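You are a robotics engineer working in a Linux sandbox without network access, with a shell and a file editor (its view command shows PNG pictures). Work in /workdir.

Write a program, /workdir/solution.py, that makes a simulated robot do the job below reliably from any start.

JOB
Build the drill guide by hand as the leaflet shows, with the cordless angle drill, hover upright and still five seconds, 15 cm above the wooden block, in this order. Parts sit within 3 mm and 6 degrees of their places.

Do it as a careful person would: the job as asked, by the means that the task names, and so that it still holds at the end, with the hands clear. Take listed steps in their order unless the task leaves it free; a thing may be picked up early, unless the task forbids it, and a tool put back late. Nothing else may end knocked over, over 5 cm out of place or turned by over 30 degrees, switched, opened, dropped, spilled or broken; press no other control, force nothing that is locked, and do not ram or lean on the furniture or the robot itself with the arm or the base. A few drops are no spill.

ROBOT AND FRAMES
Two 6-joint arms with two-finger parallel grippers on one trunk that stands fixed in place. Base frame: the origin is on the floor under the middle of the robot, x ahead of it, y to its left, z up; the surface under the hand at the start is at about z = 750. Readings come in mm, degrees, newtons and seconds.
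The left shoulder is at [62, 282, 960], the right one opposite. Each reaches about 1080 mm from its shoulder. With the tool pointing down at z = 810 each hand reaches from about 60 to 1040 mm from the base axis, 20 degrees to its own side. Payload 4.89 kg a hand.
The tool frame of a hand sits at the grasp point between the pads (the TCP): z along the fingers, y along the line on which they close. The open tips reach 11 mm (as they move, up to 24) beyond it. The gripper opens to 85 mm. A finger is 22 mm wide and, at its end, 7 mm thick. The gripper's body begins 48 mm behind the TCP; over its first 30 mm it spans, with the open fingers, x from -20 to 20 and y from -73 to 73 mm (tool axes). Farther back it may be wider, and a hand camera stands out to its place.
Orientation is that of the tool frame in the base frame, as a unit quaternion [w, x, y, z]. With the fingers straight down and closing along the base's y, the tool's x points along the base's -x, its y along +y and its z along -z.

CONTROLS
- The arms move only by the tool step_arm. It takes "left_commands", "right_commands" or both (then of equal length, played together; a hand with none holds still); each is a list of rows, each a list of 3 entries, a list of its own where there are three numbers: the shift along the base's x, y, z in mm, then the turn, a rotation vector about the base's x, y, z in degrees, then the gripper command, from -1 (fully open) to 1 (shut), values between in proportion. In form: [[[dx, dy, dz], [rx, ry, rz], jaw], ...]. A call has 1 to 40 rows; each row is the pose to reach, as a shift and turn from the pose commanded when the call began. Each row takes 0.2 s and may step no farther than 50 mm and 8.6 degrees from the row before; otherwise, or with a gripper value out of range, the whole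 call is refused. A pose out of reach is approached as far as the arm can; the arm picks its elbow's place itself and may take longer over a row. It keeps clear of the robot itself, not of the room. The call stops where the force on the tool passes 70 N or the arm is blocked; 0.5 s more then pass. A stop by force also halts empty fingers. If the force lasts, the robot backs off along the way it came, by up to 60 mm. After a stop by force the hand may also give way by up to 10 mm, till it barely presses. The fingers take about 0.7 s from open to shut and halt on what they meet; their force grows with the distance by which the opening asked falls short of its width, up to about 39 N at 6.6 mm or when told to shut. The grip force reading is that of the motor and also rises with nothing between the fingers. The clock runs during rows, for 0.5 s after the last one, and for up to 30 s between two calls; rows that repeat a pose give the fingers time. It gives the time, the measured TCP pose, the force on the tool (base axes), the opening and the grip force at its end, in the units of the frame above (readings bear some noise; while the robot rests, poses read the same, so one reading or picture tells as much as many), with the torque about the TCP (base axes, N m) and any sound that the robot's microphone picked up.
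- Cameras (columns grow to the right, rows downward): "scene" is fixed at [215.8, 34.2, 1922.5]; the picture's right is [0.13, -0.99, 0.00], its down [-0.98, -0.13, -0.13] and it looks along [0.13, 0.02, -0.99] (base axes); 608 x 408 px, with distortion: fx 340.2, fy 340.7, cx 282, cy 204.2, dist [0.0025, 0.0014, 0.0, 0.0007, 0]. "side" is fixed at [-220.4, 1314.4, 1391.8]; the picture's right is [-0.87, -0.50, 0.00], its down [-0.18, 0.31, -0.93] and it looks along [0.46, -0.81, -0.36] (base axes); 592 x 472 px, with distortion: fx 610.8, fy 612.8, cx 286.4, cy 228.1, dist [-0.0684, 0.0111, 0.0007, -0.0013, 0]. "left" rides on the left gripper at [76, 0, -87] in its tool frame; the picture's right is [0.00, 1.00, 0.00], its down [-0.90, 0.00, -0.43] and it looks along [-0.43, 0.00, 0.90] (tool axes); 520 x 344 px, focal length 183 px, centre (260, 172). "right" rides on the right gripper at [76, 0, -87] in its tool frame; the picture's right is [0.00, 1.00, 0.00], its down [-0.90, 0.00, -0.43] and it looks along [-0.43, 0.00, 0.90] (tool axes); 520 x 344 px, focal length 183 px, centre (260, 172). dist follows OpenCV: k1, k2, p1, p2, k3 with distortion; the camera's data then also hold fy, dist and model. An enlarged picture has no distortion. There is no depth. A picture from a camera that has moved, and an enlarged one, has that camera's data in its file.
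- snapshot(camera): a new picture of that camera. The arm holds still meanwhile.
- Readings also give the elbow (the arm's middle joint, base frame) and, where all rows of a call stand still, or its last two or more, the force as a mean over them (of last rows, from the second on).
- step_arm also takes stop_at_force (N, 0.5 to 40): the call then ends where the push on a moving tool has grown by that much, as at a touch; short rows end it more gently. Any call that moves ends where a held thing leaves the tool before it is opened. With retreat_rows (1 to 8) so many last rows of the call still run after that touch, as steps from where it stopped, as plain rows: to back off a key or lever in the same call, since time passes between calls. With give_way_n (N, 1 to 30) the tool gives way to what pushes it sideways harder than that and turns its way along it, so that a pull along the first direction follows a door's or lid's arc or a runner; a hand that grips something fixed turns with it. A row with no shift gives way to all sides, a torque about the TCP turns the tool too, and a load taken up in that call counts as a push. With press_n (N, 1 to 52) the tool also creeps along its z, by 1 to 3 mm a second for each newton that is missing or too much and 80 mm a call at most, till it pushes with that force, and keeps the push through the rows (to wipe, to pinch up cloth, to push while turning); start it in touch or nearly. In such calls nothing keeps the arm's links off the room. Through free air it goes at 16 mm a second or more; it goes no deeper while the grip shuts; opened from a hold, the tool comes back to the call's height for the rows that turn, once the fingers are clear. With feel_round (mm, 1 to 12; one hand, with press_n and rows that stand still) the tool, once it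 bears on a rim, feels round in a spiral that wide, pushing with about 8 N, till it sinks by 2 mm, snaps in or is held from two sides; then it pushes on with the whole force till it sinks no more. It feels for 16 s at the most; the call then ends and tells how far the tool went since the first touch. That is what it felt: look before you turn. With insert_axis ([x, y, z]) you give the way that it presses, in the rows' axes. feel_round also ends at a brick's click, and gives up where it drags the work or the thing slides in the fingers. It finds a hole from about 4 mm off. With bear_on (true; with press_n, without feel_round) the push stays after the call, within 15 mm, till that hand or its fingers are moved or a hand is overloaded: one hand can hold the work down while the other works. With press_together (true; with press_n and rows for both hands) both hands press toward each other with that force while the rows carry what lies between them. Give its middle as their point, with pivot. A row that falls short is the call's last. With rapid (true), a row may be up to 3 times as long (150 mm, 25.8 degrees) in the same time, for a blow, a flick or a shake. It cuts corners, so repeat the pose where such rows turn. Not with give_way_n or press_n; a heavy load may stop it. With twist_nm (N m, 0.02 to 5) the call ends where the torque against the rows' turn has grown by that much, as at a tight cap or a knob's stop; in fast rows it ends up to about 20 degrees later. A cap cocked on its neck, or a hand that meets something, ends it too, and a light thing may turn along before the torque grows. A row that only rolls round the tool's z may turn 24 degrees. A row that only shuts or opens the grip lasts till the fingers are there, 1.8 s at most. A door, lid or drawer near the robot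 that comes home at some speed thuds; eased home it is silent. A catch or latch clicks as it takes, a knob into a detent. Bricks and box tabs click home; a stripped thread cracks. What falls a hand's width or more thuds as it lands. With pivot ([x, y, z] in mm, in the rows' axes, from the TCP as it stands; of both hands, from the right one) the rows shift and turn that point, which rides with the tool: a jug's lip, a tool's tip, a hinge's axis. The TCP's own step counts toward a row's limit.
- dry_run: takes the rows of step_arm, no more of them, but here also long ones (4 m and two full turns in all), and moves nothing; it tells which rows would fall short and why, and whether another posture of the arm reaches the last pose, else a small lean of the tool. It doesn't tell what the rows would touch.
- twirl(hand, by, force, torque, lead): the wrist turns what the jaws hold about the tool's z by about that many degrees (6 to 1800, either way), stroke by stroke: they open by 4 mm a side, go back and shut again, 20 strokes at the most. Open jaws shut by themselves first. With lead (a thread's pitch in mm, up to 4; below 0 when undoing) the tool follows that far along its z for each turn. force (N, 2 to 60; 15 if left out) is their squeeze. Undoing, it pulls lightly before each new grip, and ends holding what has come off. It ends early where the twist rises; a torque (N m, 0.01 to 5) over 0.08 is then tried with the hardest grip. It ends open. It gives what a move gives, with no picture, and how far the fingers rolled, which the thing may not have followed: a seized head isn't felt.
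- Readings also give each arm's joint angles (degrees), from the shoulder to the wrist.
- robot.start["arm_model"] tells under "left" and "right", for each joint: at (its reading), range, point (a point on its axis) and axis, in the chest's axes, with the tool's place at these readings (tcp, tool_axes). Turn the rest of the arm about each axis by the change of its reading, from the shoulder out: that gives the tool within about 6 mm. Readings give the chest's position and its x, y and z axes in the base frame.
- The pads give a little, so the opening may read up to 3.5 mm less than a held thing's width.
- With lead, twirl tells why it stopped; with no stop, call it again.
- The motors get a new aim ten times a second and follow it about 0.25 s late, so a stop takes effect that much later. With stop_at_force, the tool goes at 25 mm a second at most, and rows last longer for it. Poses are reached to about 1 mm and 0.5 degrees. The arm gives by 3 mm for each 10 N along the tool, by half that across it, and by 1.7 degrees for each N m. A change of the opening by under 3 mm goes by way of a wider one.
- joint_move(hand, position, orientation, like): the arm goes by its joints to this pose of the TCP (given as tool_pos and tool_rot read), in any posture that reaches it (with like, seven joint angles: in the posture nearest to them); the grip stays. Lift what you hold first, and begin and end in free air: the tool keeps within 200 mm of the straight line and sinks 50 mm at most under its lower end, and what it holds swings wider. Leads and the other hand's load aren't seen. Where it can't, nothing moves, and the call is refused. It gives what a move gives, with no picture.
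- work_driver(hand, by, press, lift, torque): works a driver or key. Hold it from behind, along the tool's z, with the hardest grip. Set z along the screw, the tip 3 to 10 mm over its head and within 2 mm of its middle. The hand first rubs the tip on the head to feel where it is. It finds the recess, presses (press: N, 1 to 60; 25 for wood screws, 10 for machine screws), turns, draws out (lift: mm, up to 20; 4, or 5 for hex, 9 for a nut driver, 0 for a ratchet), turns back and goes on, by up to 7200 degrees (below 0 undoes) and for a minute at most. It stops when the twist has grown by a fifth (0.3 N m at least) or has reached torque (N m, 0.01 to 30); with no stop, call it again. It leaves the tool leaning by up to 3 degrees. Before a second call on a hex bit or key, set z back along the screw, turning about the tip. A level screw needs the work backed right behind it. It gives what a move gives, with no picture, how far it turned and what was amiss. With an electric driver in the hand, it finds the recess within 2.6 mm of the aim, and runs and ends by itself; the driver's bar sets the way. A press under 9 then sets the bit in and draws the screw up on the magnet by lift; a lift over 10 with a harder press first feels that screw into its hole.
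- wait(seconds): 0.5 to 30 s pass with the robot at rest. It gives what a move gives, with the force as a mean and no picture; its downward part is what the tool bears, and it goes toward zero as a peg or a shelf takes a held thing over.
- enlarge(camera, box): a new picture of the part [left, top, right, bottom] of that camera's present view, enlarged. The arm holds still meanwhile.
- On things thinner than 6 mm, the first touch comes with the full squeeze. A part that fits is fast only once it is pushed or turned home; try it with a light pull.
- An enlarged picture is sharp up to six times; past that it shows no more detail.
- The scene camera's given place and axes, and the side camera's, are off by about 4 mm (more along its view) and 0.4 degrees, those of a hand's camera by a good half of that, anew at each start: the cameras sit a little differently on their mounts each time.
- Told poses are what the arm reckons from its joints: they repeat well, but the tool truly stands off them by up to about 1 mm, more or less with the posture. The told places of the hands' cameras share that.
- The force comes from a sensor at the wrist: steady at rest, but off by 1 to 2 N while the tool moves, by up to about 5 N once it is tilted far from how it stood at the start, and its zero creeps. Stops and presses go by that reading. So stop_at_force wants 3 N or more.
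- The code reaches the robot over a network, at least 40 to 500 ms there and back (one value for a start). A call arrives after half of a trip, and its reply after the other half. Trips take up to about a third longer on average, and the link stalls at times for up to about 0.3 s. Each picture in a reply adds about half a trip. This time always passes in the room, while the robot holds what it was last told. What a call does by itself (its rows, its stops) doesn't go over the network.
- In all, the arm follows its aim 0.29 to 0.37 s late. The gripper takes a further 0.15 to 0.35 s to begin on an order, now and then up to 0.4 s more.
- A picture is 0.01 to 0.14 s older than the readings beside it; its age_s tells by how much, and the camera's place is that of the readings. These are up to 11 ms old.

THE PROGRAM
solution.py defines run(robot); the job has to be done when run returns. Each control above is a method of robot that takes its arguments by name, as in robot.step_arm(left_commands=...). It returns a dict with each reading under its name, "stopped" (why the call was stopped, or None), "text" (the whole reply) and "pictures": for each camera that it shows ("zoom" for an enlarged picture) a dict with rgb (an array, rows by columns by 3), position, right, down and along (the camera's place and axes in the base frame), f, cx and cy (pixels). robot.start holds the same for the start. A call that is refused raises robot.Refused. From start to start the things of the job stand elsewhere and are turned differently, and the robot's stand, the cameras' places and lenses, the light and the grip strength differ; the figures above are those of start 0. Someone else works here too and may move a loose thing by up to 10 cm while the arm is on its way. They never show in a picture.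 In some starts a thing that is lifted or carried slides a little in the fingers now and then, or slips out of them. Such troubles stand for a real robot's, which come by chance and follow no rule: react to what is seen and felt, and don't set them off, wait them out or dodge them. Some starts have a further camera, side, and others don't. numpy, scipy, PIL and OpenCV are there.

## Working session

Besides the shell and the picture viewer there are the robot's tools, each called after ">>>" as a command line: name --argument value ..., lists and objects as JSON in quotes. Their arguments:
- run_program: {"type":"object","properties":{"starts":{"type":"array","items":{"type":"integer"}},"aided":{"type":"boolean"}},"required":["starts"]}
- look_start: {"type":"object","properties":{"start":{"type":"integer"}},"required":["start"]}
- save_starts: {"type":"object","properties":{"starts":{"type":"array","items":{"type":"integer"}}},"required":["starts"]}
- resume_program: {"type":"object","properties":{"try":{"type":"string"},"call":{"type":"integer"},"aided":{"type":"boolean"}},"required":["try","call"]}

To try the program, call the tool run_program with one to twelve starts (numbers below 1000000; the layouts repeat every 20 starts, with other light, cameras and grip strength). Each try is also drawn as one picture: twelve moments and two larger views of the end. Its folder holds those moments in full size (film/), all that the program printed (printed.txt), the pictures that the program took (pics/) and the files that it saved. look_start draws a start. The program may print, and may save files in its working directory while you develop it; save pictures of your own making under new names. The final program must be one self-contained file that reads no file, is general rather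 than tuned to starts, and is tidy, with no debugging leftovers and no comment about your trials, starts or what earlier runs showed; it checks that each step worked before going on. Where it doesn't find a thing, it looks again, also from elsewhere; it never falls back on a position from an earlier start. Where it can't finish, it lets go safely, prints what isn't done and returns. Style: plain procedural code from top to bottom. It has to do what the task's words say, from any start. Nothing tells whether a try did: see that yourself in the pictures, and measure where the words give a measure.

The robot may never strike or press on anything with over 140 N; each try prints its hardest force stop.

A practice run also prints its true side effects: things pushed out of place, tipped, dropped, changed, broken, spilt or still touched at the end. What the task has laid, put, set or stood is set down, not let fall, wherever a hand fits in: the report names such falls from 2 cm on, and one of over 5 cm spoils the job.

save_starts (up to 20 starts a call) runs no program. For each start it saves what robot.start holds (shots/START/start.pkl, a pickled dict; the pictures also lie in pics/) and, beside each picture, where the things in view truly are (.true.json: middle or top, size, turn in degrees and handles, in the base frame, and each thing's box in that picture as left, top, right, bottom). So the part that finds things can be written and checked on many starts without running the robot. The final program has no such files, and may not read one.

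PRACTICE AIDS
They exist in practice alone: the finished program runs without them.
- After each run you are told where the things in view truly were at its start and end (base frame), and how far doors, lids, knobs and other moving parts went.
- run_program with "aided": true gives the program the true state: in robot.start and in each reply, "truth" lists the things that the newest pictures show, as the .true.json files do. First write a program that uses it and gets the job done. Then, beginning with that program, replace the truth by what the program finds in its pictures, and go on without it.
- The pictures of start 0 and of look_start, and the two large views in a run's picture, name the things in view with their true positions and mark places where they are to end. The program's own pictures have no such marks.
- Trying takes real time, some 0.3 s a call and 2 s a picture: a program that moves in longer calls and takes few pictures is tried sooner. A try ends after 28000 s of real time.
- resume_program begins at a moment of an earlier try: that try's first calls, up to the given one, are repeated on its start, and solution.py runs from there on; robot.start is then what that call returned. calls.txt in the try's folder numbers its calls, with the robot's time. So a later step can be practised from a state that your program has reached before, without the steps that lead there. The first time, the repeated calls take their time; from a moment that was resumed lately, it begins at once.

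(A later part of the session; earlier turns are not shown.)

```bash
cd /workdir && cat src/d_shape.py src/f_plan.py
```

```text
# ---------------------------------------------------------------- shapes

def box(x, y, z):
    """A solid between these limits: its pose, its half sizes and whether it is round."""
    limits = np.array([x, y, z], float)
    return pose_of(limits.mean(1)), np.ptp(limits, axis=1) / 2, False


def rod(radius, low, high, at=np.eye(4)):
    return at @ pose_of((0, 0, (low + high) / 2)), np.array([radius, radius, (high - low) / 2]), True


def turned_part(profile, seat, head, lies_at, colour):
    """A post or bushing. Its origin is at its foot; the thick part, which is gripped, runs from seat to head."""
    rods = [rod(r, low, high) for (r, low), (r_next, high) in zip(profile, profile[1:]) if r == r_next]
    return {"profile": profile, "solids": rods, "seat": seat, "head": head, "lies at": lies_at, "colour": colour,
            "spacing": 0.7, "width": 2 * max(r for r, _ in profile), "length": profile[-1][1]}


def bushing(shank, head, bore, colour):
    profile = [(0, 0), (shank - 1.4, 0), (shank, 1.8), (shank, 22), (head, 22), (head, 34.1), (head - 0.95, 35.1),
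               (bore, 35.1), (0, 35.1)]
    return turned_part(profile, 22, 34, 80, colour)


def loft(sections):
    """Points and normals, ring by ring, on a body with rounded sections: height, back, front, half width, squareness."""
    marks = np.r_[0, np.cumsum(np.abs(np.diff(sections[:, :4], axis=0)).max(1))]
    along, angle = np.union1d(marks, np.arange(0.01, marks[-1], 4)), np.linspace(0, 2 * np.pi, 73)
    z, back, front, side, power = (np.interp(along, marks, column)[:, None] for column in sections.T)
    x, y = np.cos(angle), np.sin(angle)
    radius = (np.abs(x) ** power + np.abs(y) ** power) ** (-1 / power)
    points = np.dstack([(front + back + (front - back) * radius * x) / 2, side * radius * y, z + 0 * x])
    return np.dstack([points, unit(np.cross(*np.gradient(points, axis=(1, 0))))])


PITCH = 38.1  # between the holes of the bar
BLOCK_HEIGHT = 89.0
BAR_BODY = [box((-95, 95), (-18, 18), (-7, 7))]
BLOCK_BODY = [box((-195.8, 159.2), (-55.5, 33.5), (-BLOCK_HEIGHT, 0))]  # from the midpoint of its two holes
BOARD_BODY = [box((-125, 125), (-65, 65), (0, 6)), box((-125, 125), (18, 62), (6, 38))]
SHEET_BODY = [box((-318.5, 318.5), (-323.5, 323.5), (-12, 0))]
BATTERY = box((-64, 64), (-37.5, 37.5), (0, 40))
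SPINDLE = pose_of((0, 0, 312), turn((0, 90, 0)))
HANDLE = pose_of((-22, 0, 0))
DRILL_SECTIONS = np.array([
    (-0.1, -55, 55, 28, 25), (0, -63, 63, 36, 25), (2, -65, 65, 38, 25), (10, -65, 65, 38, 25), (40.5, -65, 65, 38, 18),
    (52.7, -62.3, 62.8, 36.2, 8.8), (57, -61.4, 58.3, 35.9, 4.3), (64.7, -62.7, 59.4, 36, 3.8),
    (71.5, -59.5, 48.5, 31.7, 3.8), (77, -54.2, 26.8, 27.5, 3.5), (87.3, -48, 5.8, 21, 3.3), (94, -45.4, 0.8, 18, 2.5),
    (135, -45, 4.2, 19.6, 2.5), (166, -44.3, 0.4, 18, 2.5), (190, -46, 2, 19, 2.5), (214, -51.4, 12.5, 26.3, 2.5),
    (235, -51.3, 7.7, 28.3, 2.4), (267.5, -51.5, 4, 27.7, 2.5), (287, -49.6, 2.7, 25.5, 2), (288, -45, 0, 21, 2.2),
    (317.7, -42, -2, 18.5, 2.6), (328.6, -37.7, -6.8, 14.4, 2.6), (331, -24, -20, 2, 2)])
SHAPES = {
    "post": turned_part([(0, 0), (4.2, 0), (5.6, 1.9), (5.6, 30), (11, 30), (11, 49.2), (10.2, 50), (5, 50), (5, 72.2),
                         (3.7, 74.1), (0, 74.1)], 30, 50, 90, "steel"),
    "black bushing": bushing(8, 12, 5.15, "black"),
    "gold bushing": bushing(5.85, 10, 4.15, "gold"),
    "bar": {"solids": BAR_BODY, "edged": BAR_BODY, "spacing": 2.0, "width": 36.0, "colour": "red",
            "holes": [(i * PITCH, 0, 7, r) for i, r in zip(range(-2, 3), (5.25, 6.1, 8.1, 6.1, 5.25))]},
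    "block": {"solids": BLOCK_BODY, "edged": BLOCK_BODY, "spacing": 5.0,
              "holes": [(-2 * PITCH, 0, -1.3, 6), (2 * PITCH, 0, -1.3, 6)]},
    "board": {"solids": BOARD_BODY + [box((x - 5, x + 5), (-60, -10), (6, 16)) for x in (-57, 57)],
              "edged": BOARD_BODY, "spacing": 4.0,
              "holes": [(i * 50, 40, 38, r) for i, r in zip(range(-2, 3), (6.2, 6.2, 7, 9, 7))]},
    "drill": {"solids": [BATTERY, box((-62, 57), (-35, 35), (40, 76)), box((-50, 12), (-24, 24), (76, 90)),
                         box((-44, 0), (-17, 17), (90, 195)), box((0, 9), (-9, 9), (161, 195)),
                         rod(31, 195, 290, HANDLE), rod(23, 290, 332, HANDLE), rod(14, 0, 35, SPINDLE),
                         rod(6, 35, 108, SPINDLE)],
              "surface": loft(DRILL_SECTIONS), "sections": DRILL_SECTIONS, "seams": (10, 57, 287),
              "edged": [box((45, 105), (-3, 3), (312.2, 312.4))], "spacing": 4.0},
    "sheet": {"solids": SHEET_BODY, "edged": SHEET_BODY, "spacing": 10.0},
}
BLOCK_HOLES = {"solids": [], "holes": SHAPES["block"]["holes"], "spacing": 1.5}


def fingertip(width):
    """How far the fingertips reach beyond the TCP at this opening."""
    return np.sqrt(57.15 ** 2 - (width / 2 - 5.85) ** 2) - 32.85


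def hand_solids(width):
    """The fingers, their linkage, and the body with the camera, as three lists of solids in the tool frame."""
    tip, half = fingertip(width), max(width, 0) / 2
    fingers, links = [], [box((-16, 16), (-40, 40), (-98, -48))]
    for side in (-1, 1):
        fingers += [box((-11, 11), (side * half, side * (half + 7)), (tip - 38, tip)),
                    box((-8, 8), (side * (half + 7), side * (half + 13)), (tip - 38, tip - 5))]
        links += [box((-14, 14), (side * (half + 1), side * (half + 31)), (tip - 62, tip - 38)),
                  box((-19, 19), (side * 20, side * max(66, half + 31)), (-90, tip - 62))]
    body = [rod(38, -200, -98), box((-53, -28), (-22, 22), (-121, -82)), box((64, 101), (-14, 14), (-116, -81)),
            box((38, 64), (-6, 6), (-126, -103))]
    return fingers, links, body


def placed(solids, pose):
    return [(pose @ own, half, is_round) for own, half, is_round in solids]


def distance_to(solids, points):
    """Distance of each point from the nearest solid; below zero inside."""
    flat = points.reshape(-1, 3).T.astype(np.float32)
    nearest = np.full(flat.shape[1], 1e4, np.float32)
    for pose, half, is_round in solids:
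        pose, half = pose.astype(np.float32), half.astype(np.float32)
        x, y, z = np.abs(pose[:3, :3].T @ (flat - pose[:3, 3:]))
        over = np.array([np.sqrt(x * x + y * y) - half[0], z - half[2]] if is_round
                        else [x - half[0], y - half[1], z - half[2]])
        nearest = np.minimum(nearest, np.sqrt((np.maximum(over, 0) ** 2).sum(0)) + np.minimum(over.max(0), 0))
    return nearest.reshape(points.shape[:-1])


def hidden(solids, points, eye):
    """Which points the solids hide from the eye."""
    blocked = np.zeros(np.broadcast_shapes(points.shape, np.shape(eye))[:-1], bool)
    for pose, half, is_round in solids:
        start, way = (points - pose[:3, 3]) @ pose[:3, :3], (eye - points) @ pose[:3, :3] + 1e-9
        first, second = (0.1 - half - start) / way, (half - 0.1 - start) / way
        enter, leave = np.minimum(first, second).max(-1), np.maximum(first, second).min(-1)
        if is_round:
            a, b = (way[..., :2] ** 2).sum(-1), (way[..., :2] * start[..., :2]).sum(-1)
            root = np.sqrt(np.maximum(b * b - a * ((start[..., :2] ** 2).sum(-1) - (half[0] - 0.1) ** 2), 0))
            enter, leave = np.maximum(enter, (-b - root) / a), np.minimum(leave, (-b + root) / a)
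        blocked |= (enter < leave) & (leave > 0) & (enter < 1)
    return blocked


def corners(solids, margin=0.0):
    signs = np.array(list(itertools.product((-1, 1), repeat=3)))
    return np.concatenate([carry(pose, signs * (half + margin)) for pose, half, _ in solids])


def line_samples(a, b, spacing):
    count = max(int(np.linalg.norm(b - a) / spacing), 1)
    share = (np.arange(count)[:, None] + 0.5) / count
    return np.c_[a + share * (b - a), np.tile(unit(b - a), (count, 1))]


def ring_samples(centre, radius, spacing):
    angle = np.linspace(0, 2 * np.pi, max(int(2 * np.pi * radius / spacing), 12), endpoint=False)
    outward = np.c_[np.cos(angle), np.sin(angle), 0 * angle]
    return np.c_[centre + radius * outward, np.cross(UP, outward)]


def box_outline(solid, eye, spacing):
    pose, half, _ = solid
    local, pieces = eye - pose[:3, 3], []
    for along, sign_a, sign_b in itertools.product(range(3), (-1, 1), (-1, 1)):
        a, b = (along + 1) % 3, (along + 2) % 3
        if sign_a * local[a] > half[a] or sign_b * local[b] > half[b]:
            middle = pose[:3, 3] + half * (sign_a * np.eye(3)[a] + sign_b * np.eye(3)[b])
            pieces.append(line_samples(middle - half * np.eye(3)[along], middle + half * np.eye(3)[along], spacing))
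    return pieces


def flanks(radius, low, high, eye, spacing):
    """The two sides of an upright round column, as the eye sees them."""
    x, y = eye[:2] / radius
    angles = np.arctan2(y, x) + np.array([-1, 1]) * np.arccos(min(1 / np.hypot(x, y), 1))
    sides = radius * np.c_[np.cos(angles), np.sin(angles)]
    return [line_samples(np.r_[side, low], np.r_[side, high], spacing) for side in sides if np.hypot(x, y) > 1]


def lathe_outline(profile, eye, spacing):
    """Rims and flanks of a turned part. The profile lists radius and height from the foot to the top."""
    profile, pieces = np.array(profile, float), []
    normals = unit(np.diff(profile, axis=0)[:, ::-1] * (1, -1))
    for i, (radius, height) in enumerate(profile[1:-1]):
        ring = ring_samples(UP * height, radius, spacing)
        sight = eye - ring[:, :3]
        facing = np.c_[(sight[:, :2] * ring[:, :2]).sum(1) / radius, sight[:, 2]] @ normals[i:i + 2].T > 0
        creased = np.abs(normals[i:i + 2, 1]).max() > 0.99
        pieces.append(ring[facing.any(1) & (creased | ~facing.all(1))])
        if normals[i + 1, 0] > 0.99:
            pieces += flanks(radius, height, profile[i + 2, 1], eye, spacing)
    return pieces


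def loft_outline(surface, seams, eye):
    """Where a lofted surface turns away from the eye, and its seams at these heights."""
    facing, pieces = ((eye - surface[..., :3]) * surface[..., 3:]).sum(-1), []
    for grid, front in ((surface, facing), (surface.swapaxes(0, 1), facing.T)):
        turns = front[:-1] * front[1:] < 0
        a, b = front[:-1][turns, None], front[1:][turns, None]
        rim = (grid[1:][turns] * a - grid[:-1][turns] * b) / (a - b)
        pieces.append(np.c_[rim[:, :3], unit(np.cross(rim[:, 3:], eye - rim[:, :3]))])
    seam = surface[np.isin(surface[..., 2], seams) & (facing > 0)]
    return pieces + [np.c_[seam[:, :3], unit(np.cross(UP, seam[:, 3:]))]]


def behind_loft(sections, points, eye):
    """Which points a lofted body hides from the eye."""
    x, y, z = (points + np.geomspace(3, 330, 24)[:, None, None] * unit(eye - points)).T
    back, front, side, power = (np.interp(z, sections[:, 0], column) for column in sections.T[1:])
    inside = np.abs((2 * x - front - back) / (front - back)) ** power + np.abs(y / side) ** power < 0.95
    return (inside & (z > sections[0, 0]) & (z < sections[-1, 0])).any(1)


def outline(shape, pose, view, screens=()):
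    """Points and directions along the edges that a view shows of a shape, in the shape's own frame."""
    eye = carry(np.linalg.inv(pose), view["pose"][:3, 3])
    spacing = max(shape["spacing"], 2.0 * np.linalg.norm(eye) / view["f"])
    pieces = lathe_outline(shape["profile"], eye, spacing) if "profile" in shape else []
    for solid in shape.get("edged", ()):
        pieces += box_outline(solid, eye, spacing)
    for *centre, radius in shape.get("holes", ()):
        pieces.append(ring_samples(np.array(centre), radius, spacing / 3))
    if "sections" in shape:
        samples = np.concatenate(pieces + loft_outline(shape["surface"], shape["seams"], eye))
        samples = samples[~behind_loft(shape["sections"], samples[:, :3], eye)]
    else:
        samples = np.concatenate(pieces)
        samples = samples[~hidden(shape["solids"], samples[:, :3], eye)]
    points = carry(pose, samples[:, :3])
    pixels = project(view, points)
    seen = (pixels > 3).all(1) & (pixels < size_of(view) - 4).all(1)
    seen &= ~hidden([*screens, *view["screens"]], points, view["pose"][:3, 3])
    return samples[seen]


# ---------------------------------------------------------------- keeping clear

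def skin(solids, spacing):
    """Points spread over the surfaces of solids."""
    points = []
    for pose, half, is_round in solids:
        grid = np.array(list(itertools.product(*(np.linspace(-1, 1, int(np.ceil(2 * h / spacing)) + 1) for h in half))))
        grid = grid[np.abs(grid).max(1) > 0.999]
        if is_round:
            grid[:, :2] = unit(grid[:, :2]) * np.abs(grid[:, :2]).max(1, keepdims=True)
        points.append(carry(pose, grid * half))
    return np.concatenate(points)


def solids_of(thing):
    return placed(SHAPES[thing["kind"]]["solids"], thing["pose"])


def among(thing, things):
    return any(thing is other for other in things)


def others(job, *left_out):
    """The solids of all known things but these and the one in the hand."""
    things = [thing for thing in job["things"] if not among(thing, (*left_out, job["held"]))]
    return [solid for thing in things for solid in solids_of(thing)]


def the(job, kind):
    return next(thing for thing in job["things"] if thing["kind"] == kind)


def holds(job, kind):
    return job["held"] is not None and job["held"]["kind"] == kind


def rod_between(a, b, radius):
    along = unit(b - a)
    across = unit(np.cross(along, (0.3, 1, 0.1)))
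    at = pose_of(a, np.array([across, np.cross(along, across), along]).T)
    return rod(radius, -0.8 * radius, np.linalg.norm(b - a) + 0.8 * radius, at)


def other_hand(hand):
    return HANDS[1 - HANDS.index(hand)]


def surroundings(job, hand):
    """The work top, what may stand beside it, the robot's shelf with the arms' feet, and the other arm."""
    other = other_hand(hand)
    tool = parking_pose(job, other) if job.get("alone") else tool_pose(job, other)
    shoulder, elbow_out, elbow, _, knuckle, wrist = solve_arm(job["arm"][other], tool[None])[1][0]
    feet = [rod(85, -170, 85, pose_of(arm["foot"])) for arm in job["arm"].values()]
    return [box((-2000, 2000), (-2000, 2000), (0, job["sheet"])), *job["fence"],
            box((-300, 165), (-600, 600), (0, shoulder[2] - 158)), *feet, rod_between(shoulder, elbow_out, 95),
            rod_between(elbow, knuckle, 85), rod_between(wrist, tool[:3, 3], 100)]


def limb_balls(chain, along):
    """Middles and radii of balls that fill an arm's links, eight to a link, for a stack of postures."""
    shoulder, elbow_out, elbow, fore_end, knuckle, wrist = np.moveaxis(chain, 1, 0)
    limbs = [(shoulder, elbow_out), (elbow, fore_end), (fore_end + 0.15 * (fore_end - knuckle), knuckle),
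             (knuckle + 0.25 * (knuckle - wrist), wrist), (wrist - 25 * along, wrist + 60 * along)]
    return np.concatenate([np.linspace(a, b, 8) for a, b in limbs]), np.repeat((62, 50, 48, 46, 46), 8)[:, None]


def nearness(gap, soft):
    return np.where(gap < 0, np.inf, 2 * np.exp(-np.abs(gap) / soft))


def crowding(job, hand, poses, solids, width=None, load=None):
    """A cost for each tool pose: 0 in free air, more near things or joint limits, infinite where it can't be.

    load: points of a carried thing in the tool frame.
    """
    _, chain, play = solve_arm(job["arm"][hand], poses)
    balls, radii = limb_balls(chain, poses[:, :3, 2])
    cost = nearness(play - 4, 10)
    for point in ((85, 0, -100), (0, 0, -30)):
        cost += nearness((np.linalg.norm(balls - carry(poses, point), axis=-1) - radii)[:16].min(0) - 75, 8)
    solids, free = solids + surroundings(job, hand), np.isfinite(cost)
    cost[free] += nearness((distance_to(solids, balls[4:, free]) - radii[4:]).min(0) - 12, 15)
    if load is not None:
        ends = carry(poses, load[::len(load) // 60 + 1])
        cost += nearness((np.linalg.norm(balls[:32, :, None] - ends, axis=-1).min(2) - radii[:32]).min(0) - 15, 10)
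    fingers, links, body = hand_solids(opening(job, hand) if width is None else width)
    groups = [(skin(body, 20), 9, 12), (skin(links, 18), 4, 6), (skin(fingers, 7), 0.8, 2)]
    for points, least, soft in groups + ([] if load is None else [(load, 8, 10)]):
        free = np.isfinite(cost)
        cost[free] += nearness(distance_to(solids, carry(poses[free], points)).min(1) - least, soft)
    return cost


def load_points(job):
    held = job["held"]
    return None if held is None else carry(held["grip"], skin(SHAPES[held["kind"]]["solids"], 15))


def wrist_path(job, hand, start, goal):
    """The tool's orientation as a function of the share turned, and the degrees that it sweeps.

    The wrist turns joint by joint, and straightens while the camera swings past the forearm. The drill stays upright.
    """
    ends = solve_arm(job["arm"][hand], np.array([start, goal]))[0]
    angles, middling = np.linspace(*ends, 41), np.minimum(2 - np.abs(np.linspace(-2, 2, 41)), 1)
    if ends[:, 5].min() < -45 < ends[:, 5].max():
        angles[:, 4] -= np.maximum(angles[:, 4] - 97, 0) * middling * min(np.ptp(ends[:, 5]) / 60, 1)
    axes = Rotation.from_matrix([start[:3, :3], goal[:3, :3]] if holds(job, "drill")
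                                else [tool_axes(job["arm"][hand], row) for row in angles])
    swept = np.r_[0, np.cumsum(np.degrees((axes[1:] * axes[:-1].inv()).magnitude()) + 1e-6)]
    return Slerp(swept / swept[-1], axes), swept[-1]


def route_poses(places, wrist, step):
    """Poses along straight legs through these places. With over two legs, the wrist is still on the first and last."""
    axes_at, sweep = wrist
    turned = [[0, 1], [0, 0.5, 1], [0, 0, 1, 1], [0, 0, 0.5, 1, 1]][len(places) - 2]
    rows = np.maximum(np.linalg.norm(np.diff(places, axis=0), axis=1) / step, 0.01)
    marks = np.r_[0, np.cumsum(np.maximum(rows, np.diff(turned) * sweep / 7.5))]
    along = marks[-1] * eased(marks[-1], 0, 1)
    return np.array([pose_of([np.interp(mark, marks, column) for column in places.T], axes)
                     for mark, axes in zip(along, axes_at(np.interp(along, marks, turned)).as_matrix())])


def ways_between(job, hand, start, goal):
    """Ways from one tool pose to another, as a cost and the places passed, cheapest first. Odd detours come last."""
    a, b = start[:3, 3], goal[:3, 3]
    behind_a, behind_b = carry(start, -130 * UP), carry(goal, -130 * UP)
    plain, odd, dice = [[], [behind_a, behind_b]], [], np.random.default_rng(0)
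    for height in job["sheet"] + np.array([150, 220, 300, 400, 480, 560]):
        over_a, over_b = np.r_[a[:2], max(height, a[2])], np.r_[b[:2], max(height, b[2])]
        middle = np.r_[job["arm"][hand]["foot"][:2] * (1, 0.6) + (380, 0), height]
        plain += [[over_a, over_b], [(over_a + over_b) / 4 + middle / 2], [middle], [over_a, middle],
                  [middle, over_b], [over_a, middle, over_b], [behind_a, middle, behind_b]]
        odd += [via + dice.normal(0, (100, 100, 30), (len(via), 3)) for via in plain[-7:] * 3]
    ways = [(extra, np.array([a, *via, b])) for extra, family in ((0, plain), (3, odd)) for via in family]
    ways = [(extra + np.linalg.norm(np.diff(way, axis=0), axis=1).sum() / 300, way) for extra, way in ways]
    return sorted(ways, key=lambda way: way[0])


def find_route(job, hand, goal, step):
    """The poses along the shortest way to the goal that keeps well clear of everything, or None."""
    start, solids, load = job["aim"][hand], others(job), load_points(job)
    wrist, at_ends = wrist_path(job, hand, start, goal), crowding(job, hand, np.array([start, goal]), solids, load=load)
    best, lowest = None, np.inf
    for length, way in ways_between(job, hand, start, goal):
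        if length >= lowest - 0.2 or np.isinf(at_ends[1]):
            break
        poses = route_poses(way, wrist, 20.0)
        cost = crowding(job, hand, poses, solids, load=load)
        from_ends = np.linalg.norm(poses[:, :3, 3] - way[[0, -1], None], axis=-1)
        if np.isinf(at_ends[0]):
            cost[from_ends[0] < 30] = 0
        excused = np.minimum(at_ends, 8) @ np.exp(-from_ends / 40)
        total = length + 2 * max((cost - excused).max(), 0)
        if total < lowest:
            best, lowest = way, total
    return None if best is None else route_poses(best, wrist, step)


def travel(job, hand, goal):
    """Go to a pose round the known things. Returns whether the tool got there."""
    poses = find_route(job, hand, goal, 42.0 if job["held"] is None else 28.0)
    if poses is None: say(job, "   NO ROUTE", job["aim"][hand][:3, 3], goal[:3, 3])  #DEV
    arrived = poses is not None and play_poses(job, hand, poses) is None
    check_hold(job)
    return arrived


def parking_pose(job, hand):
    """Up and to the side, with the camera turned toward the work."""
    return pose_of((420, -SIDE[hand] * 500, job["sheet"] + 480), turn((SIDE[hand] * 22, 0, 0)) @ DOWNWARD)


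def park(job, hand):
    goal = parking_pose(job, hand)
    return gap_between(tool_pose(job, hand), goal)[0] < 20 or travel(job, hand, goal)


def view_poses(job, hand, points, screens, distances):
    """Tool poses whose camera sees these points, the directions they are seen from, and a cost for each."""
    mount, target = CAMERA_MOUNT, points.mean(0)
    leans = [np.eye(3)] + [turn(turn((0, 0, way)) @ (lean, 0, 0)) for lean in (20, 38) for way in range(0, 360, 45)]
    sights = [(-0.55, -0.3, 1), (0.55, -0.3, 1)] if holds(job, "bar") else [(0, -0.3, 1)]
    poses, cost = [], []
    for lean, yaw, distance, sight in itertools.product(leans, range(0, 360, 30), distances, sights):
        axes = lean @ turn((0, 0, yaw)) @ DOWNWARD
        poses.append(pose_of(target - axes @ carry(mount, distance * unit(sight)), axes))
        cost.append(1.5 * np.log(distance / distances[0]))
    poses, (fingers, links, _) = np.array(poses), hand_solids(opening(job, hand))
    in_hand = [] if job["held"] is None else placed(SHAPES[job["held"]["kind"]]["solids"], job["held"]["grip"])
    eyes, in_tool = carry(poses, mount[:3, 3]), carry(np.linalg.inv(poses), points)
    pixels = project(dict(job["lens"][hand], pose=mount), in_tool)
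    unseen = hidden(screens, points, eyes[:, None]) | hidden(fingers + links + in_hand, in_tool, mount[:3, 3])
    unseen |= ((pixels < 0) | (pixels > size_of(job["lens"][hand]))).any(-1)
    cost = np.array(cost) + 12 * unseen.mean(1) + 4 * crowding(job, hand, poses, others(job), load=load_points(job))
    return poses, unit(eyes - target), cost


def joint_travel(job, hand, poses):
    angles = solve_arm(job["arm"][hand], np.concatenate([poses, [job["aim"][hand]]]))[0]
    return np.abs(angles[:-1] - angles[-1]).max(1)


def go_to_best(job, hand, poses, cost):
    """Travel to the cheapest of these poses that has a clear way to it. Returns its index, or None."""
    for i in np.argsort(cost)[:5]:
        if np.isfinite(cost[i]) and travel(job, hand, poses[i]):
            return i
    return None


def angle_to(directions, direction):
    return np.degrees(np.arccos(np.clip(directions @ direction, -1, 1)))
```

```bash
cd /workdir && cat src/i_measure.py src/z_dev.py hook_loose.py build.sh lg.sh t46.py hov.py
```

```text
# ---------------------------------------------------------------- measuring from close by

def hole_pixels(view, block):
    """The middles of the block's two holes in a view, or None where they aren't both clear."""
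    single, pixels = dict(BLOCK_HOLES, holes=[(0, 0, 0, 6)]), []
    for *centre, _ in BLOCK_HOLES["holes"]:
        guess = slide_to_edges(single, block @ pose_of(centre), [view], 12)[0]
        pose, score = fit(single, guess, [view], (3, 3, 0.01, 0.01, 0.01, 0.01), 1.5, slack=0.001)
        if score < 0.6:
            return None
        pixels.append(project(view, pose[:3, 3]))
    return np.array(pixels)


def calibrate(job, hand):
    """Find how the hand's camera truly sits, by viewing the block's holes from many sides."""
    block, holes = the(job, "block"), np.array(BLOCK_HOLES["holes"])[:, :3]
    area = carry(block["pose"], corners([box((-100, 100), (-22, 22), (0, 1))]))
    poses, _, cost = view_poses(job, hand, area, others(job, block), (210, 280, 380))
    roll = solve_arm(job["arm"][hand], poses)[0][:, 5]
    cost[np.abs(roll) > 125] = np.inf
    chosen, turns = [int(np.argmin(cost + np.abs(roll) / 100))], Rotation.from_matrix(poses[:, :3, :3])
    while len(chosen) < 7:
        novelty = np.min([np.degrees((turns * turns[i].inv()).magnitude()) / 2
                          + angle_to(poses[:, :3, 2], poses[i, :3, 2]) for i in chosen], axis=0)
        chosen.append(int(np.argmin(cost - novelty / 25)))
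    sightings = []
    for i in sorted(chosen, key=lambda i: roll[i]):
        if travel(job, hand, poses[i]):
            view = look(job, hand, area)
            sightings.append((view, hole_pixels(view, block["pose"])))
    sightings = [(view, pixels) for view, pixels in sightings if pixels is not None]
    require(len(sightings) >= 5, "the block's holes aren't where they were seen")

    def misses(x):
        fix, points = pose_of(x[:3], turn(x[3:6])), carry(flat_pose(*x[6:]), holes)
        each = [(project(dict(view, pose=view["told"] @ fix), points) - pixels) / view["f"] * 250
                for view, pixels in sightings]
        return np.r_[np.ravel(each), 0.1 * x[:3] / 3, 0.1 * x[3:6] / 0.3]

    result = least_squares(misses, np.r_[np.zeros(6), block["pose"][:3, 3], yaw_of(block["pose"])])
    say(job, "cal", hand, len(sightings), result.x, np.abs(result.fun).max().round(2), result.fun.std().round(2))  #DEV
    require(np.abs(result.fun).max() < 0.9, "the views of the block's holes disagree")
    job["fix"][hand] = pose_of(result.x[:3], turn(result.x[3:6]))
    job["levels"][hand] = result.x[8] - BLOCK_HEIGHT
    set_level(job, job["levels"][hand])
    block["pose"] = flat_pose(*result.x[6:])


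def set_level(job, level):
    """Take the work top to be at this height, with all that stands on it."""
    for thing in job["things"]:
        thing["pose"] = shifted(thing["pose"], (level - job["sheet"]) * UP)
    job["sheet"] = level


def use_hand(job, hand):
    require(park(job, other_hand(hand)), "the other hand can't get out of the way")
    job["hand"] = hand
    set_level(job, job["levels"].get(hand, job["sheet"]))


def close_views(job, hand, points, area, screens, count, distances, slant):
    """Pictures of an area from different sides, about slant degrees off the vertical, with these points in sight."""
    poses, directions, cost = view_poses(job, hand, points, screens, distances)
    cost += (np.abs(angle_to(directions, UP) - slant) / 15) ** 2
    views = []
    for _ in range(count):
        i = go_to_best(job, hand, poses, cost + joint_travel(job, hand, poses) / 90)
        require(i is not None, "there is no clear way to look from close by")
        views.append(look(job, hand, area))
        cost += 4 * np.clip(1 - angle_to(directions, directions[i]) / 45, 0, 1)
    return views


def measure_loose(job, hand, thing):
    """Pin down a loose thing's pose from two close views, and that of the board or the drill right beside it."""
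    kind, shape, screens = thing["kind"], SHAPES[thing["kind"]], others(job, thing)
    area = points = corners(solids_of(thing), 6)
    points[:, 2] = np.maximum(points[:, 2], thing["pose"][2, 3] + 1)
    if kind == "bar":
        guesses, distances = [thing["pose"] @ pose_of((slide, 0, 0)) for slide in (-PITCH, 0, PITCH)], (220, 280, 380)
    elif kind == "drill":
        guesses, distances = [thing["pose"] @ flat_pose(0, 0, 0, yaw) for yaw in range(-12, 13, 2)], (380, 450, 520)
    else:
        place = resting_places(job, carry(thing["pose"], [(shape["seat"] + shape["head"]) / 2 * UP]))[0]
        guesses, distances = stances(shape, place), (170, 230, 320, 430)
        area, points = around(place), skin(solids_of(thing), 20)
    job["tag"] = "loose " + kind  #DEV
    views = close_views(job, hand, points, area, screens, 2, distances, 30)
    pose, score = best_fit(kind, guesses, views, screens, 8, 0.4)
    say(job, "loose", kind, brief(pose), round(score, 2), "was", brief(thing["pose"]))  #DEV
    require(score > least_score(kind), "the %s isn't where it was seen" % kind)
    thing.update({"pose": pose, "measured by": hand})
    for neighbour in (the(job, "board"), the(job, "drill")):
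        if neighbour is not thing and distance_to(solids_of(neighbour), corners(solids_of(thing))).min() < 35:
            pose, score = refine(neighbour["kind"], neighbour["pose"], views, others(job, neighbour), 1.5)
            if score > 0.4:
                neighbour["pose"] = pose


def still_there(job, hand, thing):
    """Whether a thing just ahead of the fingers is where it is taken to be."""
    shape, area, screens = SHAPES[thing["kind"]], corners(solids_of(thing), 6), others(job, thing)
    job["tag"] = "pre " + thing["kind"]  #DEV
    if thing["kind"] == "drill":
        views = [look(job, side, corners(solids_of(thing), 70)) for side in HANDS]
        near, far = (slide_to_edges(shape, thing["pose"], views, reach, screens, 3)[1] for reach in (6, 102))
        say(job, "pre drill", round(near, 2), round(far, 2))  #DEV
        return near > 0.85 * far
    score = fit(shape, thing["pose"], [look(job, hand, area)], (0.5, 0.5, 0.5, 0.3, 0.3, 0.3), 2, None, screens, 0.2)[1]
    say(job, "pre", round(score, 2))  #DEV
    return score > 0.7 * least_score(thing["kind"])


def fitted_parts(job, kind=None):
    return [thing for thing in job["things"] if "slot" in thing and kind in (None, thing["kind"])]


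def move_block(job, pose):
    """The block lies level at this pose, with what has been built on it."""
    block, pose = the(job, "block"), flat_pose(*pose[:3, 3], yaw_of(pose))
    for thing in fitted_parts(job):
        thing["pose"] = pose @ np.linalg.inv(block["pose"]) @ thing["pose"]
    block["pose"] = pose


def seat_pose(job, kind, slot):
    """Where a part belongs. The slot counts hole pitches from the middle of the guide."""
    block = the(job, "block")["pose"]
    if kind == "post":
        return block @ pose_of((slot * PITCH, 0, -SHAPES["post"]["seat"]))
    if kind == "bar":
        a, b = (post["pose"][:2, 3] for post in sorted(fitted_parts(job, "post"), key=lambda post: post["slot"]))
        return flat_pose(*(a + b) / 2, block[2, 3] + 27, np.degrees(np.arctan2(*(b - a)[::-1])))
    bar = fitted_parts(job, "bar")[0]["pose"]
    along = np.sign(bar[:3, 0] @ block[:3, 0]) * slot * PITCH
    return flat_pose(*carry(bar, (along, 0, 7))[:2], block[2, 3] + 34 - SHAPES[kind]["seat"], yaw_of(block))


def fit_on_block(job, thing, view):
    """Fit the block's open holes, or a part that sits on it, holding it level at its height."""
    shape, held = BLOCK_HOLES if thing["kind"] == "block" else SHAPES[thing["kind"]], job["held"]
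    screens = others(job, thing) + placed(SHAPES[held["kind"]]["solids"], view["tool"] @ held["grip"])
    guess = slide_to_edges(shape, thing["pose"], [view], 9, screens)[0]
    pose, score = fit(shape, guess, [view], (2, 2, 0.15, 0.15, 0.15, 1), 2, screens=screens, slack=0.1)
    say(job, "seat", thing["kind"], (pose - thing["pose"])[:3, 3], round(score, 2))  #DEV
    require(score > 0.7 * least_score(thing["kind"]), "the %s isn't where it was" % thing["kind"])
    return pose


def measure_seat(job, hand, kind):
    """Look again at what the part in the hand goes into or onto."""
    block = the(job, "block")
    bearers = [block] if kind == "post" else fitted_parts(job, "post" if kind == "bar" else "bar")
    heights, slant = {"post": ((1, 2), 15), "bar": ((22, 47), 25)}.get(kind, ((35, 36), 15))
    points = carry(block["pose"], skin([box((-102, 102), (-22, 22), heights)], 25))
    job["tag"] = "seat " + kind  #DEV
    view = close_views(job, hand, points, points, others(job, *fitted_parts(job)), 1, (200, 250, 330, 420), slant)[0]
    poses = [fit_on_block(job, thing, view) for thing in bearers]
    move_block(job, poses[0] @ np.linalg.inv(bearers[0]["pose"]) @ block["pose"])
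    for thing, pose in zip(bearers, poses):
        thing["pose"] = flat_pose(*pose[:3, 3], yaw_of(pose))


def measure_held_part(job, hand):
    """A part is taken to sit as it did, unless its outline fits clearly better after a slide or a swing."""
    thing, shape = job["held"], SHAPES[job["held"]["kind"]]
    view = look(job, hand, corners(placed(shape["solids"], tool_pose(job, hand) @ thing["grip"]), 8))
    tool = view["tool"]
    pads = tool @ pose_of((fingertip(thing["width"]) - 8) * UP)
    kept, kept_score = fit(shape, tool @ thing["grip"], [view], (0.5, 0.7, 0.4, 0.7, 1.5, 0.7), 2, pads, slack=0.01)
    swung = ranked(slide_to_edges(shape, nudged(kept, pads, (0, 0, 0, 0, swing, 0)), [view], 10, plane=tool[:3, ::2].T)
                   for swing in range(-24, 25, 4))
    free, free_score = ranked(fit(shape, guess, [view], (4, 0.7, 4, 0.7, 8, 0.7), 3, pads, slack=0.01)
                              for guess in (kept, swung[0][0]))[0]
    say(job, "held", delta(tool, free if free_score > kept_score + 0.1 else kept, thing["grip"]), "%.2f %.2f" % (kept_score, free_score))  #DEV
    thing["grip"] = np.linalg.inv(tool) @ (free if free_score > kept_score + 0.1 else kept)


def fit_held_drill(drill, tool, views, changes, reach, give):
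    """The best pose and score of the held drill, from starts that have sunk, swung and twisted since it was gripped."""
    shape, pads = SHAPES["drill"], tool @ pose_of((fingertip(drill["width"]) - 19) * UP)
    handle, slack = tool @ drill["first grip"] @ HANDLE, 0.01 if len(views) == 1 else 0.5
    starts = [nudged(handle @ flat_pose(0, 0, -sink, twist) @ np.linalg.inv(HANDLE), pads, (0, 0, 0, 0, swing, 0))
              for sink, swing, twist in itertools.product(*changes)]
    slid = ranked(slide_to_edges(shape, start, views, reach, (), reach / 6, tool[:3, ::2].T) for start in starts)
    fits = ranked(fit(shape, guess, views, give, reach / 4, pads, slack=slack)
                  for guess in [tool @ drill["grip"]] + [pose for pose, _ in slid[:6]])
    return fit(shape, fits[0][0], views, give, 3, pads, slack=slack)


def has_slipped(drill):
    distance, angle = gap_between(np.linalg.inv(drill["grip"]), np.linalg.inv(drill["first grip"]))
    return distance > 16 or angle > 7


def views_of_held(job, hand):
    """Pictures of the held thing that the other hand takes from two sides."""
    thing, tool, watcher = job["held"], tool_pose(job, hand), other_hand(hand)
    aloft = dict(thing, pose=tool @ thing["grip"])
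    scene = dict(job, held=None, things=[aloft if other is thing else other for other in job["things"]])
    balls, radii = limb_balls(solve_arm(job["arm"][hand], tool[None])[1], tool[:3, 2])
    screens = [rod(radius, -radius, radius, pose_of(middle)) for middle, radius in zip(balls[8:, 0], radii[8:, 0])]
    screens = screens[1::2] + placed(sum(hand_solids(thing["width"]), []), tool)
    points = corners(solids_of(aloft))
    job["tag"] = "watch"  #DEV
    try:
        views = close_views(scene, watcher, points, corners(solids_of(aloft), 50), screens, 2, (400, 480, 560, 650), 45)
    finally:
        park(scene, watcher)
    return [dict(view, screens=view["screens"] + screens) for view in views]


def measure_held_drill(job, hand):
    """The hand's own camera shows a small slide. After a long one it sees too little, and the other hand looks."""
    drill = job["held"]
    view = look(job, hand, corners(placed([BATTERY], tool_pose(job, hand) @ drill["first grip"]), 60))
    tool = view["tool"]
    pose, score = fit_held_drill(drill, tool, [view], ((0, 12, 24), range(-12, 13, 6), (0,)), 12, (4, 1, 4, 3, 8, 1))
    say(job, "held", delta(tool, pose, drill["grip"]), round(score, 2))  #DEV
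    if score < 0.4 or has_slipped(drill) or has_slipped(dict(drill, grip=np.linalg.inv(tool) @ pose)):
        changes = (10, 45), range(-30, 31, 5), range(-20, 21, 10)
        pose, score = fit_held_drill(drill, tool, views_of_held(job, hand), changes, 24, (6, 4, 6, 5, 5, 5))
        say(job, "watched", delta(tool, pose, drill["grip"]), round(score, 2))  #DEV
        require(score > 0.25, "the drill doesn't show clearly in the hand")
    drill["grip"] = np.linalg.inv(tool) @ pose


def measure_held(job, hand):
    """See how the thing sits between the pads now."""
    check_hold(job)
    job["tag"] = "held " + job["held"]["kind"]; first = len(job["log"])  #DEV
    if holds(job, "drill"):
        measure_held_drill(job, hand)
    else:
        measure_held_part(job, hand)
    job["log"][first]["result"] = job["held"]["grip"]  #DEV


def sits_in_place(job, thing, views):
    shape, screens = SHAPES[thing["kind"]], others(job, thing)
    pose, score = fit(shape, thing["pose"], views, (1.5, 1.5, 1, 1, 1, 0.5), 2.5, screens=screens)
    distance, angle = gap_between(pose, thing["pose"])
    say(job, "sits", thing["kind"], pose[:3, 3] - thing["pose"][:3, 3], round(angle, 1), round(score, 2))  #DEV
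    return score > 0.6 * least_score(thing["kind"]) and distance < 3 and angle < 6


def inspect_guide(job):
    """Look the guide over from two sides. A part that doesn't show in its place is to be looked for elsewhere."""
    points = np.concatenate([skin(solids_of(thing), 20) for thing in fitted_parts(job)])
    points = points[points[:, 2] > the(job, "block")["pose"][2, 3] + 1]
    job["tag"] = "inspect"  #DEV
    views = close_views(job, job["hand"], points, points.mean(0) + 1.2 * (points - points.mean(0)),
                        others(job, *fitted_parts(job)), 2, (220, 280, 360), 40)
    in_sight = [thing for thing in fitted_parts(job) if thing["kind"] != "post" or not fitted_parts(job, "bar")]
    amiss = []
    for thing in in_sight:
        doubted = not sits_in_place(job, thing, views)
        amiss += [thing["kind"]] * (doubted and not thing.get("doubted"))
        thing["doubted"] = doubted
    require(not amiss, "not seen in its place: " + ", ".join(amiss))




import pickle, copy, time, resource  #DEV
np.set_printoptions(suppress=True, precision=2, linewidth=200)
PEAK = [0]
def say(job, *a):
    rss = resource.getrusage(0).ru_maxrss // 1000
    if rss > PEAK[0] + 50: PEAK[0] = rss; a = (*a, "RSS", rss)
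    job.setdefault("lines", job["now"].setdefault("lines", [])).append("%5.0f #%d " % (job["now"].get("time", 0), len(job["log"]) - 1) + " ".join(str(x) for x in a))
def brief(p):
    if p is None: return "None"
    return "(%.1f %.1f %.1f y%.1f l%.1f)" % (*p[:3, 3], yaw_of(p) if lean_of(p) < 60 else np.degrees(np.arctan2(p[1, 2], p[0, 2])), lean_of(p))
def delta(tool, pose, grip):
    g = np.linalg.inv(tool) @ pose
    return np.r_[g[:3, 3] - grip[:3, 3], turn_vector(g[:3, :3] @ grip[:3, :3].T)].round(1)
def plain(t):
    return t and dict(t)
def log_view(job, view):
    job["log"].append(dict(view, tag=job.get("tag"), things=[plain(t) for t in job["things"]], held=plain(job["held"]), truth=job.get("truth"), sheet=job["sheet"], opening=opening(job, view["hand"])))
def show_truth(job, names):
    if not job["robot"].start.get("truth"): return
    T = {}
    for cam in ("scene", "left", "right"):
        for t in job["robot"].snapshot(camera=cam).get("truth") or []:
            T[(t["name"], tuple(t["centre"]))] = t
    for t in T.values():
        if any(n in t["name"] for n in names) and "leaflet" not in t["name"]: say(job, "      true", t["name"], t["centre"], t.get("yaw"), t.get("tilt"), t.get("foot_top_z"), t.get("now", ""))
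def save_log(job):
    open("log.txt", "w").write("\n".join(job["now"].get("lines", [])) + "\n")
    pickle.dump({k: job.get(k) for k in ("log", "lens", "arm", "levels", "plywood", "fence", "fix")}, open("log.pkl", "wb"))
def from_truth(T):
    out = []
    for t in T:
        n, c = t["name"], np.array(t["centre"], float)
        kind = {"guide post": "post", "black drill bushing": "black bushing", "gold drill bushing": "gold bushing", "guide bar": "bar", "wooden block": "block", "guide parts board": "board", "cordless angle drill": "drill"}.get(n)
        if kind is None: continue
        if kind == "block": p = flat_pose(c[0], c[1], 851, t["yaw"] - 90) @ pose_of((18.3, 11, 0))
        elif kind == "board": p = flat_pose(c[0], c[1], 762, t["yaw"])
        elif kind == "drill": p = flat_pose(c[0], c[1], 762, t["yaw"]) @ pose_of((2.5, 0, 0))
        elif kind == "bar": p = flat_pose(*c, t["yaw"])
        else: p = pose_of(c) @ pose_of((0, 0, -SHAPES[kind]["length"] / 2))
        out.append({"kind": kind, "pose": p, "misses": [], "t": t})
    return out

_move=move_straight
def move_straight(job,hand,goal,step=40.,**o):
    if holds(job,'drill') and step==10 and not o and not job.get('loosened'):
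        job['loosened']=True
        set_fingers(job,hand,56,50.5)
        r=_move(job,hand,goal,step); say(job,'loose lift',opening(job,hand),job['now'][hand+'_gripper_force'],job['now'][hand+'_force'])
        set_fingers(job,hand,0); job['skip']=int(job['robot'].start['left_tool_pos'][0])%2
        if job['skip']: _move(job,hand,shifted(job['aim'][hand],110*UP),10)
        return r
    return _move(job,hand,goal,step,**o)
def carry_on(job):
    if len(job["levels"]) < len(HANDS): find_large_things(job, overview(job))
    for hand in HANDS:
        if hand not in job["levels"]: use_hand(job, hand); calibrate(job, hand)
    survey(job); hover_drill(job)
ATTEMPTS=4

_mh=measure_held
def measure_held(job,hand):
    if job.pop('skip',0): say(job,'SKIP'); return
    _mh(job,hand)
#!/bin/bash
# ./build.sh -> dev build with logging ; ./build.sh final -> strips #DEV lines
cd /workdir
if [ "$1" = final ]; then cat src/[a-y]_*.py | grep -v '#DEV' > solution.py; else cat src/*.py > solution.py; fi
python3 -c "import solution" && wc -l solution.py
#!/bin/bash
grep -v -e option -e ' true ' -e 'above:' -e ' found ' runs/$1/log.txt | sed -e 's/stopped in row \([0-9]*\) ([a-z]* hand): the force on the tool changed.*tool got/FORCE r\1/' -e 's/  */ /g' -e 's/\[ /[/g' -e 's/ \]/]/g' -e 's/ y-\?0.0 l0.0//g' -e 's/ bushing//g' | cut -c1-190
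from dev import *
import sys
for r in sys.argv[1:]:
    L=pickle.load(open(f'runs/{r}/log.pkl','rb'))['log']; last={}; out=[]
    for i,v in enumerate(L):
        T=v['truth'] or []
        for t in T:
            if t['name']=='cordless angle drill' and v['tag']=='pre drill' and last.get('d')!=t['centre']: last['d']=t['centre']; out.append('%d drill %s y%.0f'%(i,t['centre'][:2],t['yaw']))
            if ('post' in t['name'] or 'bushing' in t['name']) and t['tilt']>30:
                k=(t['name'][:4],round(t['centre'][0]/40),round(t['centre'][1]/40))
                if k not in last: last[k]=1; out.append('%d %s lying %s %s'%(i,v['tag'],k[0],t['centre'][:2]))
    print(r,' | '.join(out).replace('.0',''))
from dev import *
import sys
for f in sorted(sum([glob.glob(f'runs/{r}*/log.pkl') for r in sys.argv[1:]],[])):
    L=pickle.load(open(f,'rb'))['log']; out=[]
    for i,v in enumerate(L[:-1]):
        if v['tag']=='held drill' and 'result' in v:
            t=[t for t in v['truth'] or [] if t['name']=='cordless angle drill']; g=v['result'] if 'result' in v else the(L[i+1],'drill')['grip']; p=v['tool']@g
            if t: out.append('%d z%d t%d/%.0f e%s'%(i,t[0]['foot_top_z'][0],t[0]['tilt'],lean_of(p),(carry(p,(-2.5,0,194))-t[0]['centre']).round().astype(int).tolist()))
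    print(f[5:-8],' | '.join(out).replace(', ',','))
```

```bash
cd /workdir && ls runs | tail -20 && ./lg.sh 020_start65 | tail -50 && cat runs/020_start65/calls.txt | tail -90 | cut -c1-200
```

```text
018_start60
018_start64
018_start65
018_start66
018_start74
018_start78
018_start80
018_start82
018_start86
018_start91
019_start116
019_start47
019_start61
019_start65
020_start116
020_start47
020_start61
020_start65
020_start71
020_start86
 58 #12 cal right 6 [-0.42 0.06 2.01 -0.14 -0.21 0.25 843.9 102.56 850.41 -45.02] 0.45 0.17
 102 #19 cal left 7 [2.27 2.31 0.51 0.08 -0.3 -0.08 844.33 101.36 850.94 -44.98] 0.35 0.14
 116 #25 spot black [722.5 85. 761.94] {} (720.8 83.3 762.0) 0.58
 116 #27 spot gold [737.5 -65. 761.94] {} (738.4 -63.0 762.0) 0.67
 116 #29 spot gold [712.5 -10. 761.94] {} (710.2 -10.7 762.0) 0.74
 116 #31 spot post [660. 100. 761.94] {} (659.3 96.8 761.9) 0.66
 116 #33 spot post [627.5 -70. 761.94] {} (627.3 -70.8 762.1) 0.58
 148 #35 loose drill (805.5 -155.2 761.9 y-110.5 l0.0) 0.59 was (803.4 -154.8 761.9 y-110.0 l0.0)
 148 #35 take drill left z [0.81 -0.3 -0.5] in part [0. 0.87 -0.5] w 50.0 gap 16 cost 2.97 to (823.2 106.6 1000.9 y-110.0 l0.0)
 159 #37 pre drill 0.74 0.74 RSS 249
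 167 #37 width 51.1 25.3 [-0.9, -6.4, 1.3]
 167 #38 held [0.9 -0.4 -0.9 -0.7 -0.8 -0.2] 0.59
 172 #38 loose lift 51.1 1.7 [0.8, -3.7, -14.8]
 179 #38 SKIP
 183 #39 held [34.8 0.9 -28.8 0.1 12.3 0.2] 0.2
 200 #41 watched [38.1 -9. -25.4 -4.9 17.3 -6.2] 0.44
 200 #41 hover 1 (780.8 112.3 981.9 y-102.5 l17.6) [1.1, -3.9, -15.0] 51.1
 200 #41 TROUBLE the drill has slipped, and needs a new grip
 200 #41 put back (800.0 -160.0 761.9 y-95.5 l0.0)
 209 #42 held [1.6 2.7 -2. 0.7 2.8 1.2] 0.65
 225 #44 watched [2.4 3.3 -2. -0.6 2. 1.] 0.58
 234 #44 stop: FORCE r10 [11.2 0.3] [0.7, -4.3, -7.1]
 234 #44 down: miss [-1.17 0.17 -0.91] [0.7, -4.3, -7.1] before -14.4
 239 #46 pre drill 0.03 0.35
 239 #46 TROUBLE the drill isn't seen where it was set down
 258 #52 spot black [720. 85. 761.94] {} (720.4 83.4 762.1) 0.63
 258 #54 spot gold [737.5 -62.5 761.94] {} (738.1 -62.7 762.1) 0.71
 258 #56 spot gold [712.5 -10. 761.94] {} (709.8 -10.5 762.1) 0.7
 258 #58 spot post [657.5 100. 761.94] {} (658.9 96.9 762.0) 0.62
 258 #60 spot post [627.5 -70. 761.94] {} (627.0 -70.6 762.2) 0.59
 296 #62 loose drill (739.5 -174.7 761.9 y-106.7 l0.0) 0.6 was (738.7 -173.5 761.9 y-106.0 l0.0)
 296 #62 take drill left z [0.83 -0.25 -0.5] in part [0. 0.87 -0.5] w 50.0 gap 16 cost 3.24 to (822.7 106.5 1000.9 y-106.0 l0.0)
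 304 #64 pre drill 0.72 0.72
 312 #64 width 50.9 24.9 [1.4, -6.6, 0.9]
 312 #65 held [0. -0.1 -0. -0.5 0.5 -0.4] 0.62
 316 #66 held [-0.3 0.1 0.6 0. -0.3 0.] 0.6
 322 #67 held [3.9 0.2 -0. 0.2 0.5 0.2] 0.54
 322 #67 hover 1 (821.1 107.6 996.9 y-106.1 l0.7) [1.1, -3.8, -14.7] 50.9
 323 #68 held [-0. 0.1 -0.1 0.1 -0.1 0.2] 0.54
 323 #68 hover 1 (823.5 106.6 1001.1 y-106.2 l0.2) [0.7, -3.1, -14.9] 50.9
 332 #69 held [0.1 -0.4 0.5 -1.1 -1.1 -0.6] 0.52
 332 #69 hover 1.3 (823.5 106.6 1000.7 y-105.1 l1.2) [1.0, -3.9, -15.1] 50.9
 332 #69 put back (805.5 -155.2 761.9 y-110.5 l0.0)
 338 #70 held [-0.5 0.3 0.2 0.1 -0.7 0.4] 0.59
 343 #70 stop: FORCE r9 [12.6 0.2] [-1.0, -3.7, -10.2]
 343 #70 down: miss [-1. -0.28 0.55] [-1.0, -3.7, -10.2] before -14.8
 349 #72 pre drill 0.75 0.75
52 131.2 s enlarge
53 131.5 s enlarge
54 133.0 s enlarge
55 133.3 s enlarge
56 134.4 s enlarge
57 134.7 s enlarge
58 139.5 s step_arm
59 143.5 s step_arm
60 143.7 s enlarge
61 147.8 s step_arm
62 148.0 s enlarge
63 150.4 s step_arm
64 159.3 s step_arm
65 159.5 s enlarge
66 159.7 s enlarge
67 163.5 s step_arm
68 167.1 s step_arm
69 167.3 s enlarge
70 170.1 s step_arm
71 172.4 s step_arm
72 174.4 s step_arm
73 178.8 s step_arm
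74 183.0 s step_arm
75 183.2 s enlarge
76 191.4 s step_arm
77 191.6 s enlarge
78 192.8 s step_arm
79 193.0 s enlarge
80 200.5 s step_arm
81 209.2 s step_arm
82 209.3 s enlarge
83 215.1 s step_arm
84 215.2 s enlarge
85 218.3 s step_arm
86 218.5 s enlarge
87 225.0 s step_arm
88 231.2 s step_arm
89 233.9 s step_arm
90 236.9 s step_arm
91 239.1 s step_arm
92 239.2 s enlarge
93 239.5 s enlarge
94 241.5 s step_arm
95 247.8 s step_arm
96 247.9 s enlarge
97 251.4 s step_arm
98 251.5 s enlarge
99 254.7 s step_arm
100 254.8 s enlarge
101 258.0 s step_arm
102 258.1 s enlarge
103 275.8 s enlarge
104 276.0 s enlarge
105 277.6 s enlarge
106 277.9 s enlarge
107 279.2 s enlarge
108 279.4 s enlarge
109 281.4 s enlarge
110 281.6 s enlarge
111 282.7 s enlarge
112 283.0 s enlarge
113 288.3 s step_arm
114 291.4 s step_arm
115 291.5 s enlarge
116 295.8 s step_arm
117 296.0 s enlarge
118 298.6 s step_arm
119 303.9 s step_arm
120 304.0 s enlarge
121 304.3 s enlarge
122 308.1 s step_arm
123 312.5 s step_arm
124 312.7 s enlarge
125 315.6 s step_arm
126 315.7 s enlarge
127 321.6 s step_arm
128 321.8 s enlarge
129 323.4 s step_arm
130 323.6 s enlarge
131 331.7 s wait
132 331.9 s enlarge
133 337.6 s step_arm
134 337.7 s enlarge
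135 341.0 s step_arm
136 343.4 s step_arm
137 346.6 s step_arm
138 348.8 s step_arm
139 349.0 s enlarge
140 349.2 s enlarge
141 356.2 s step_arm
```

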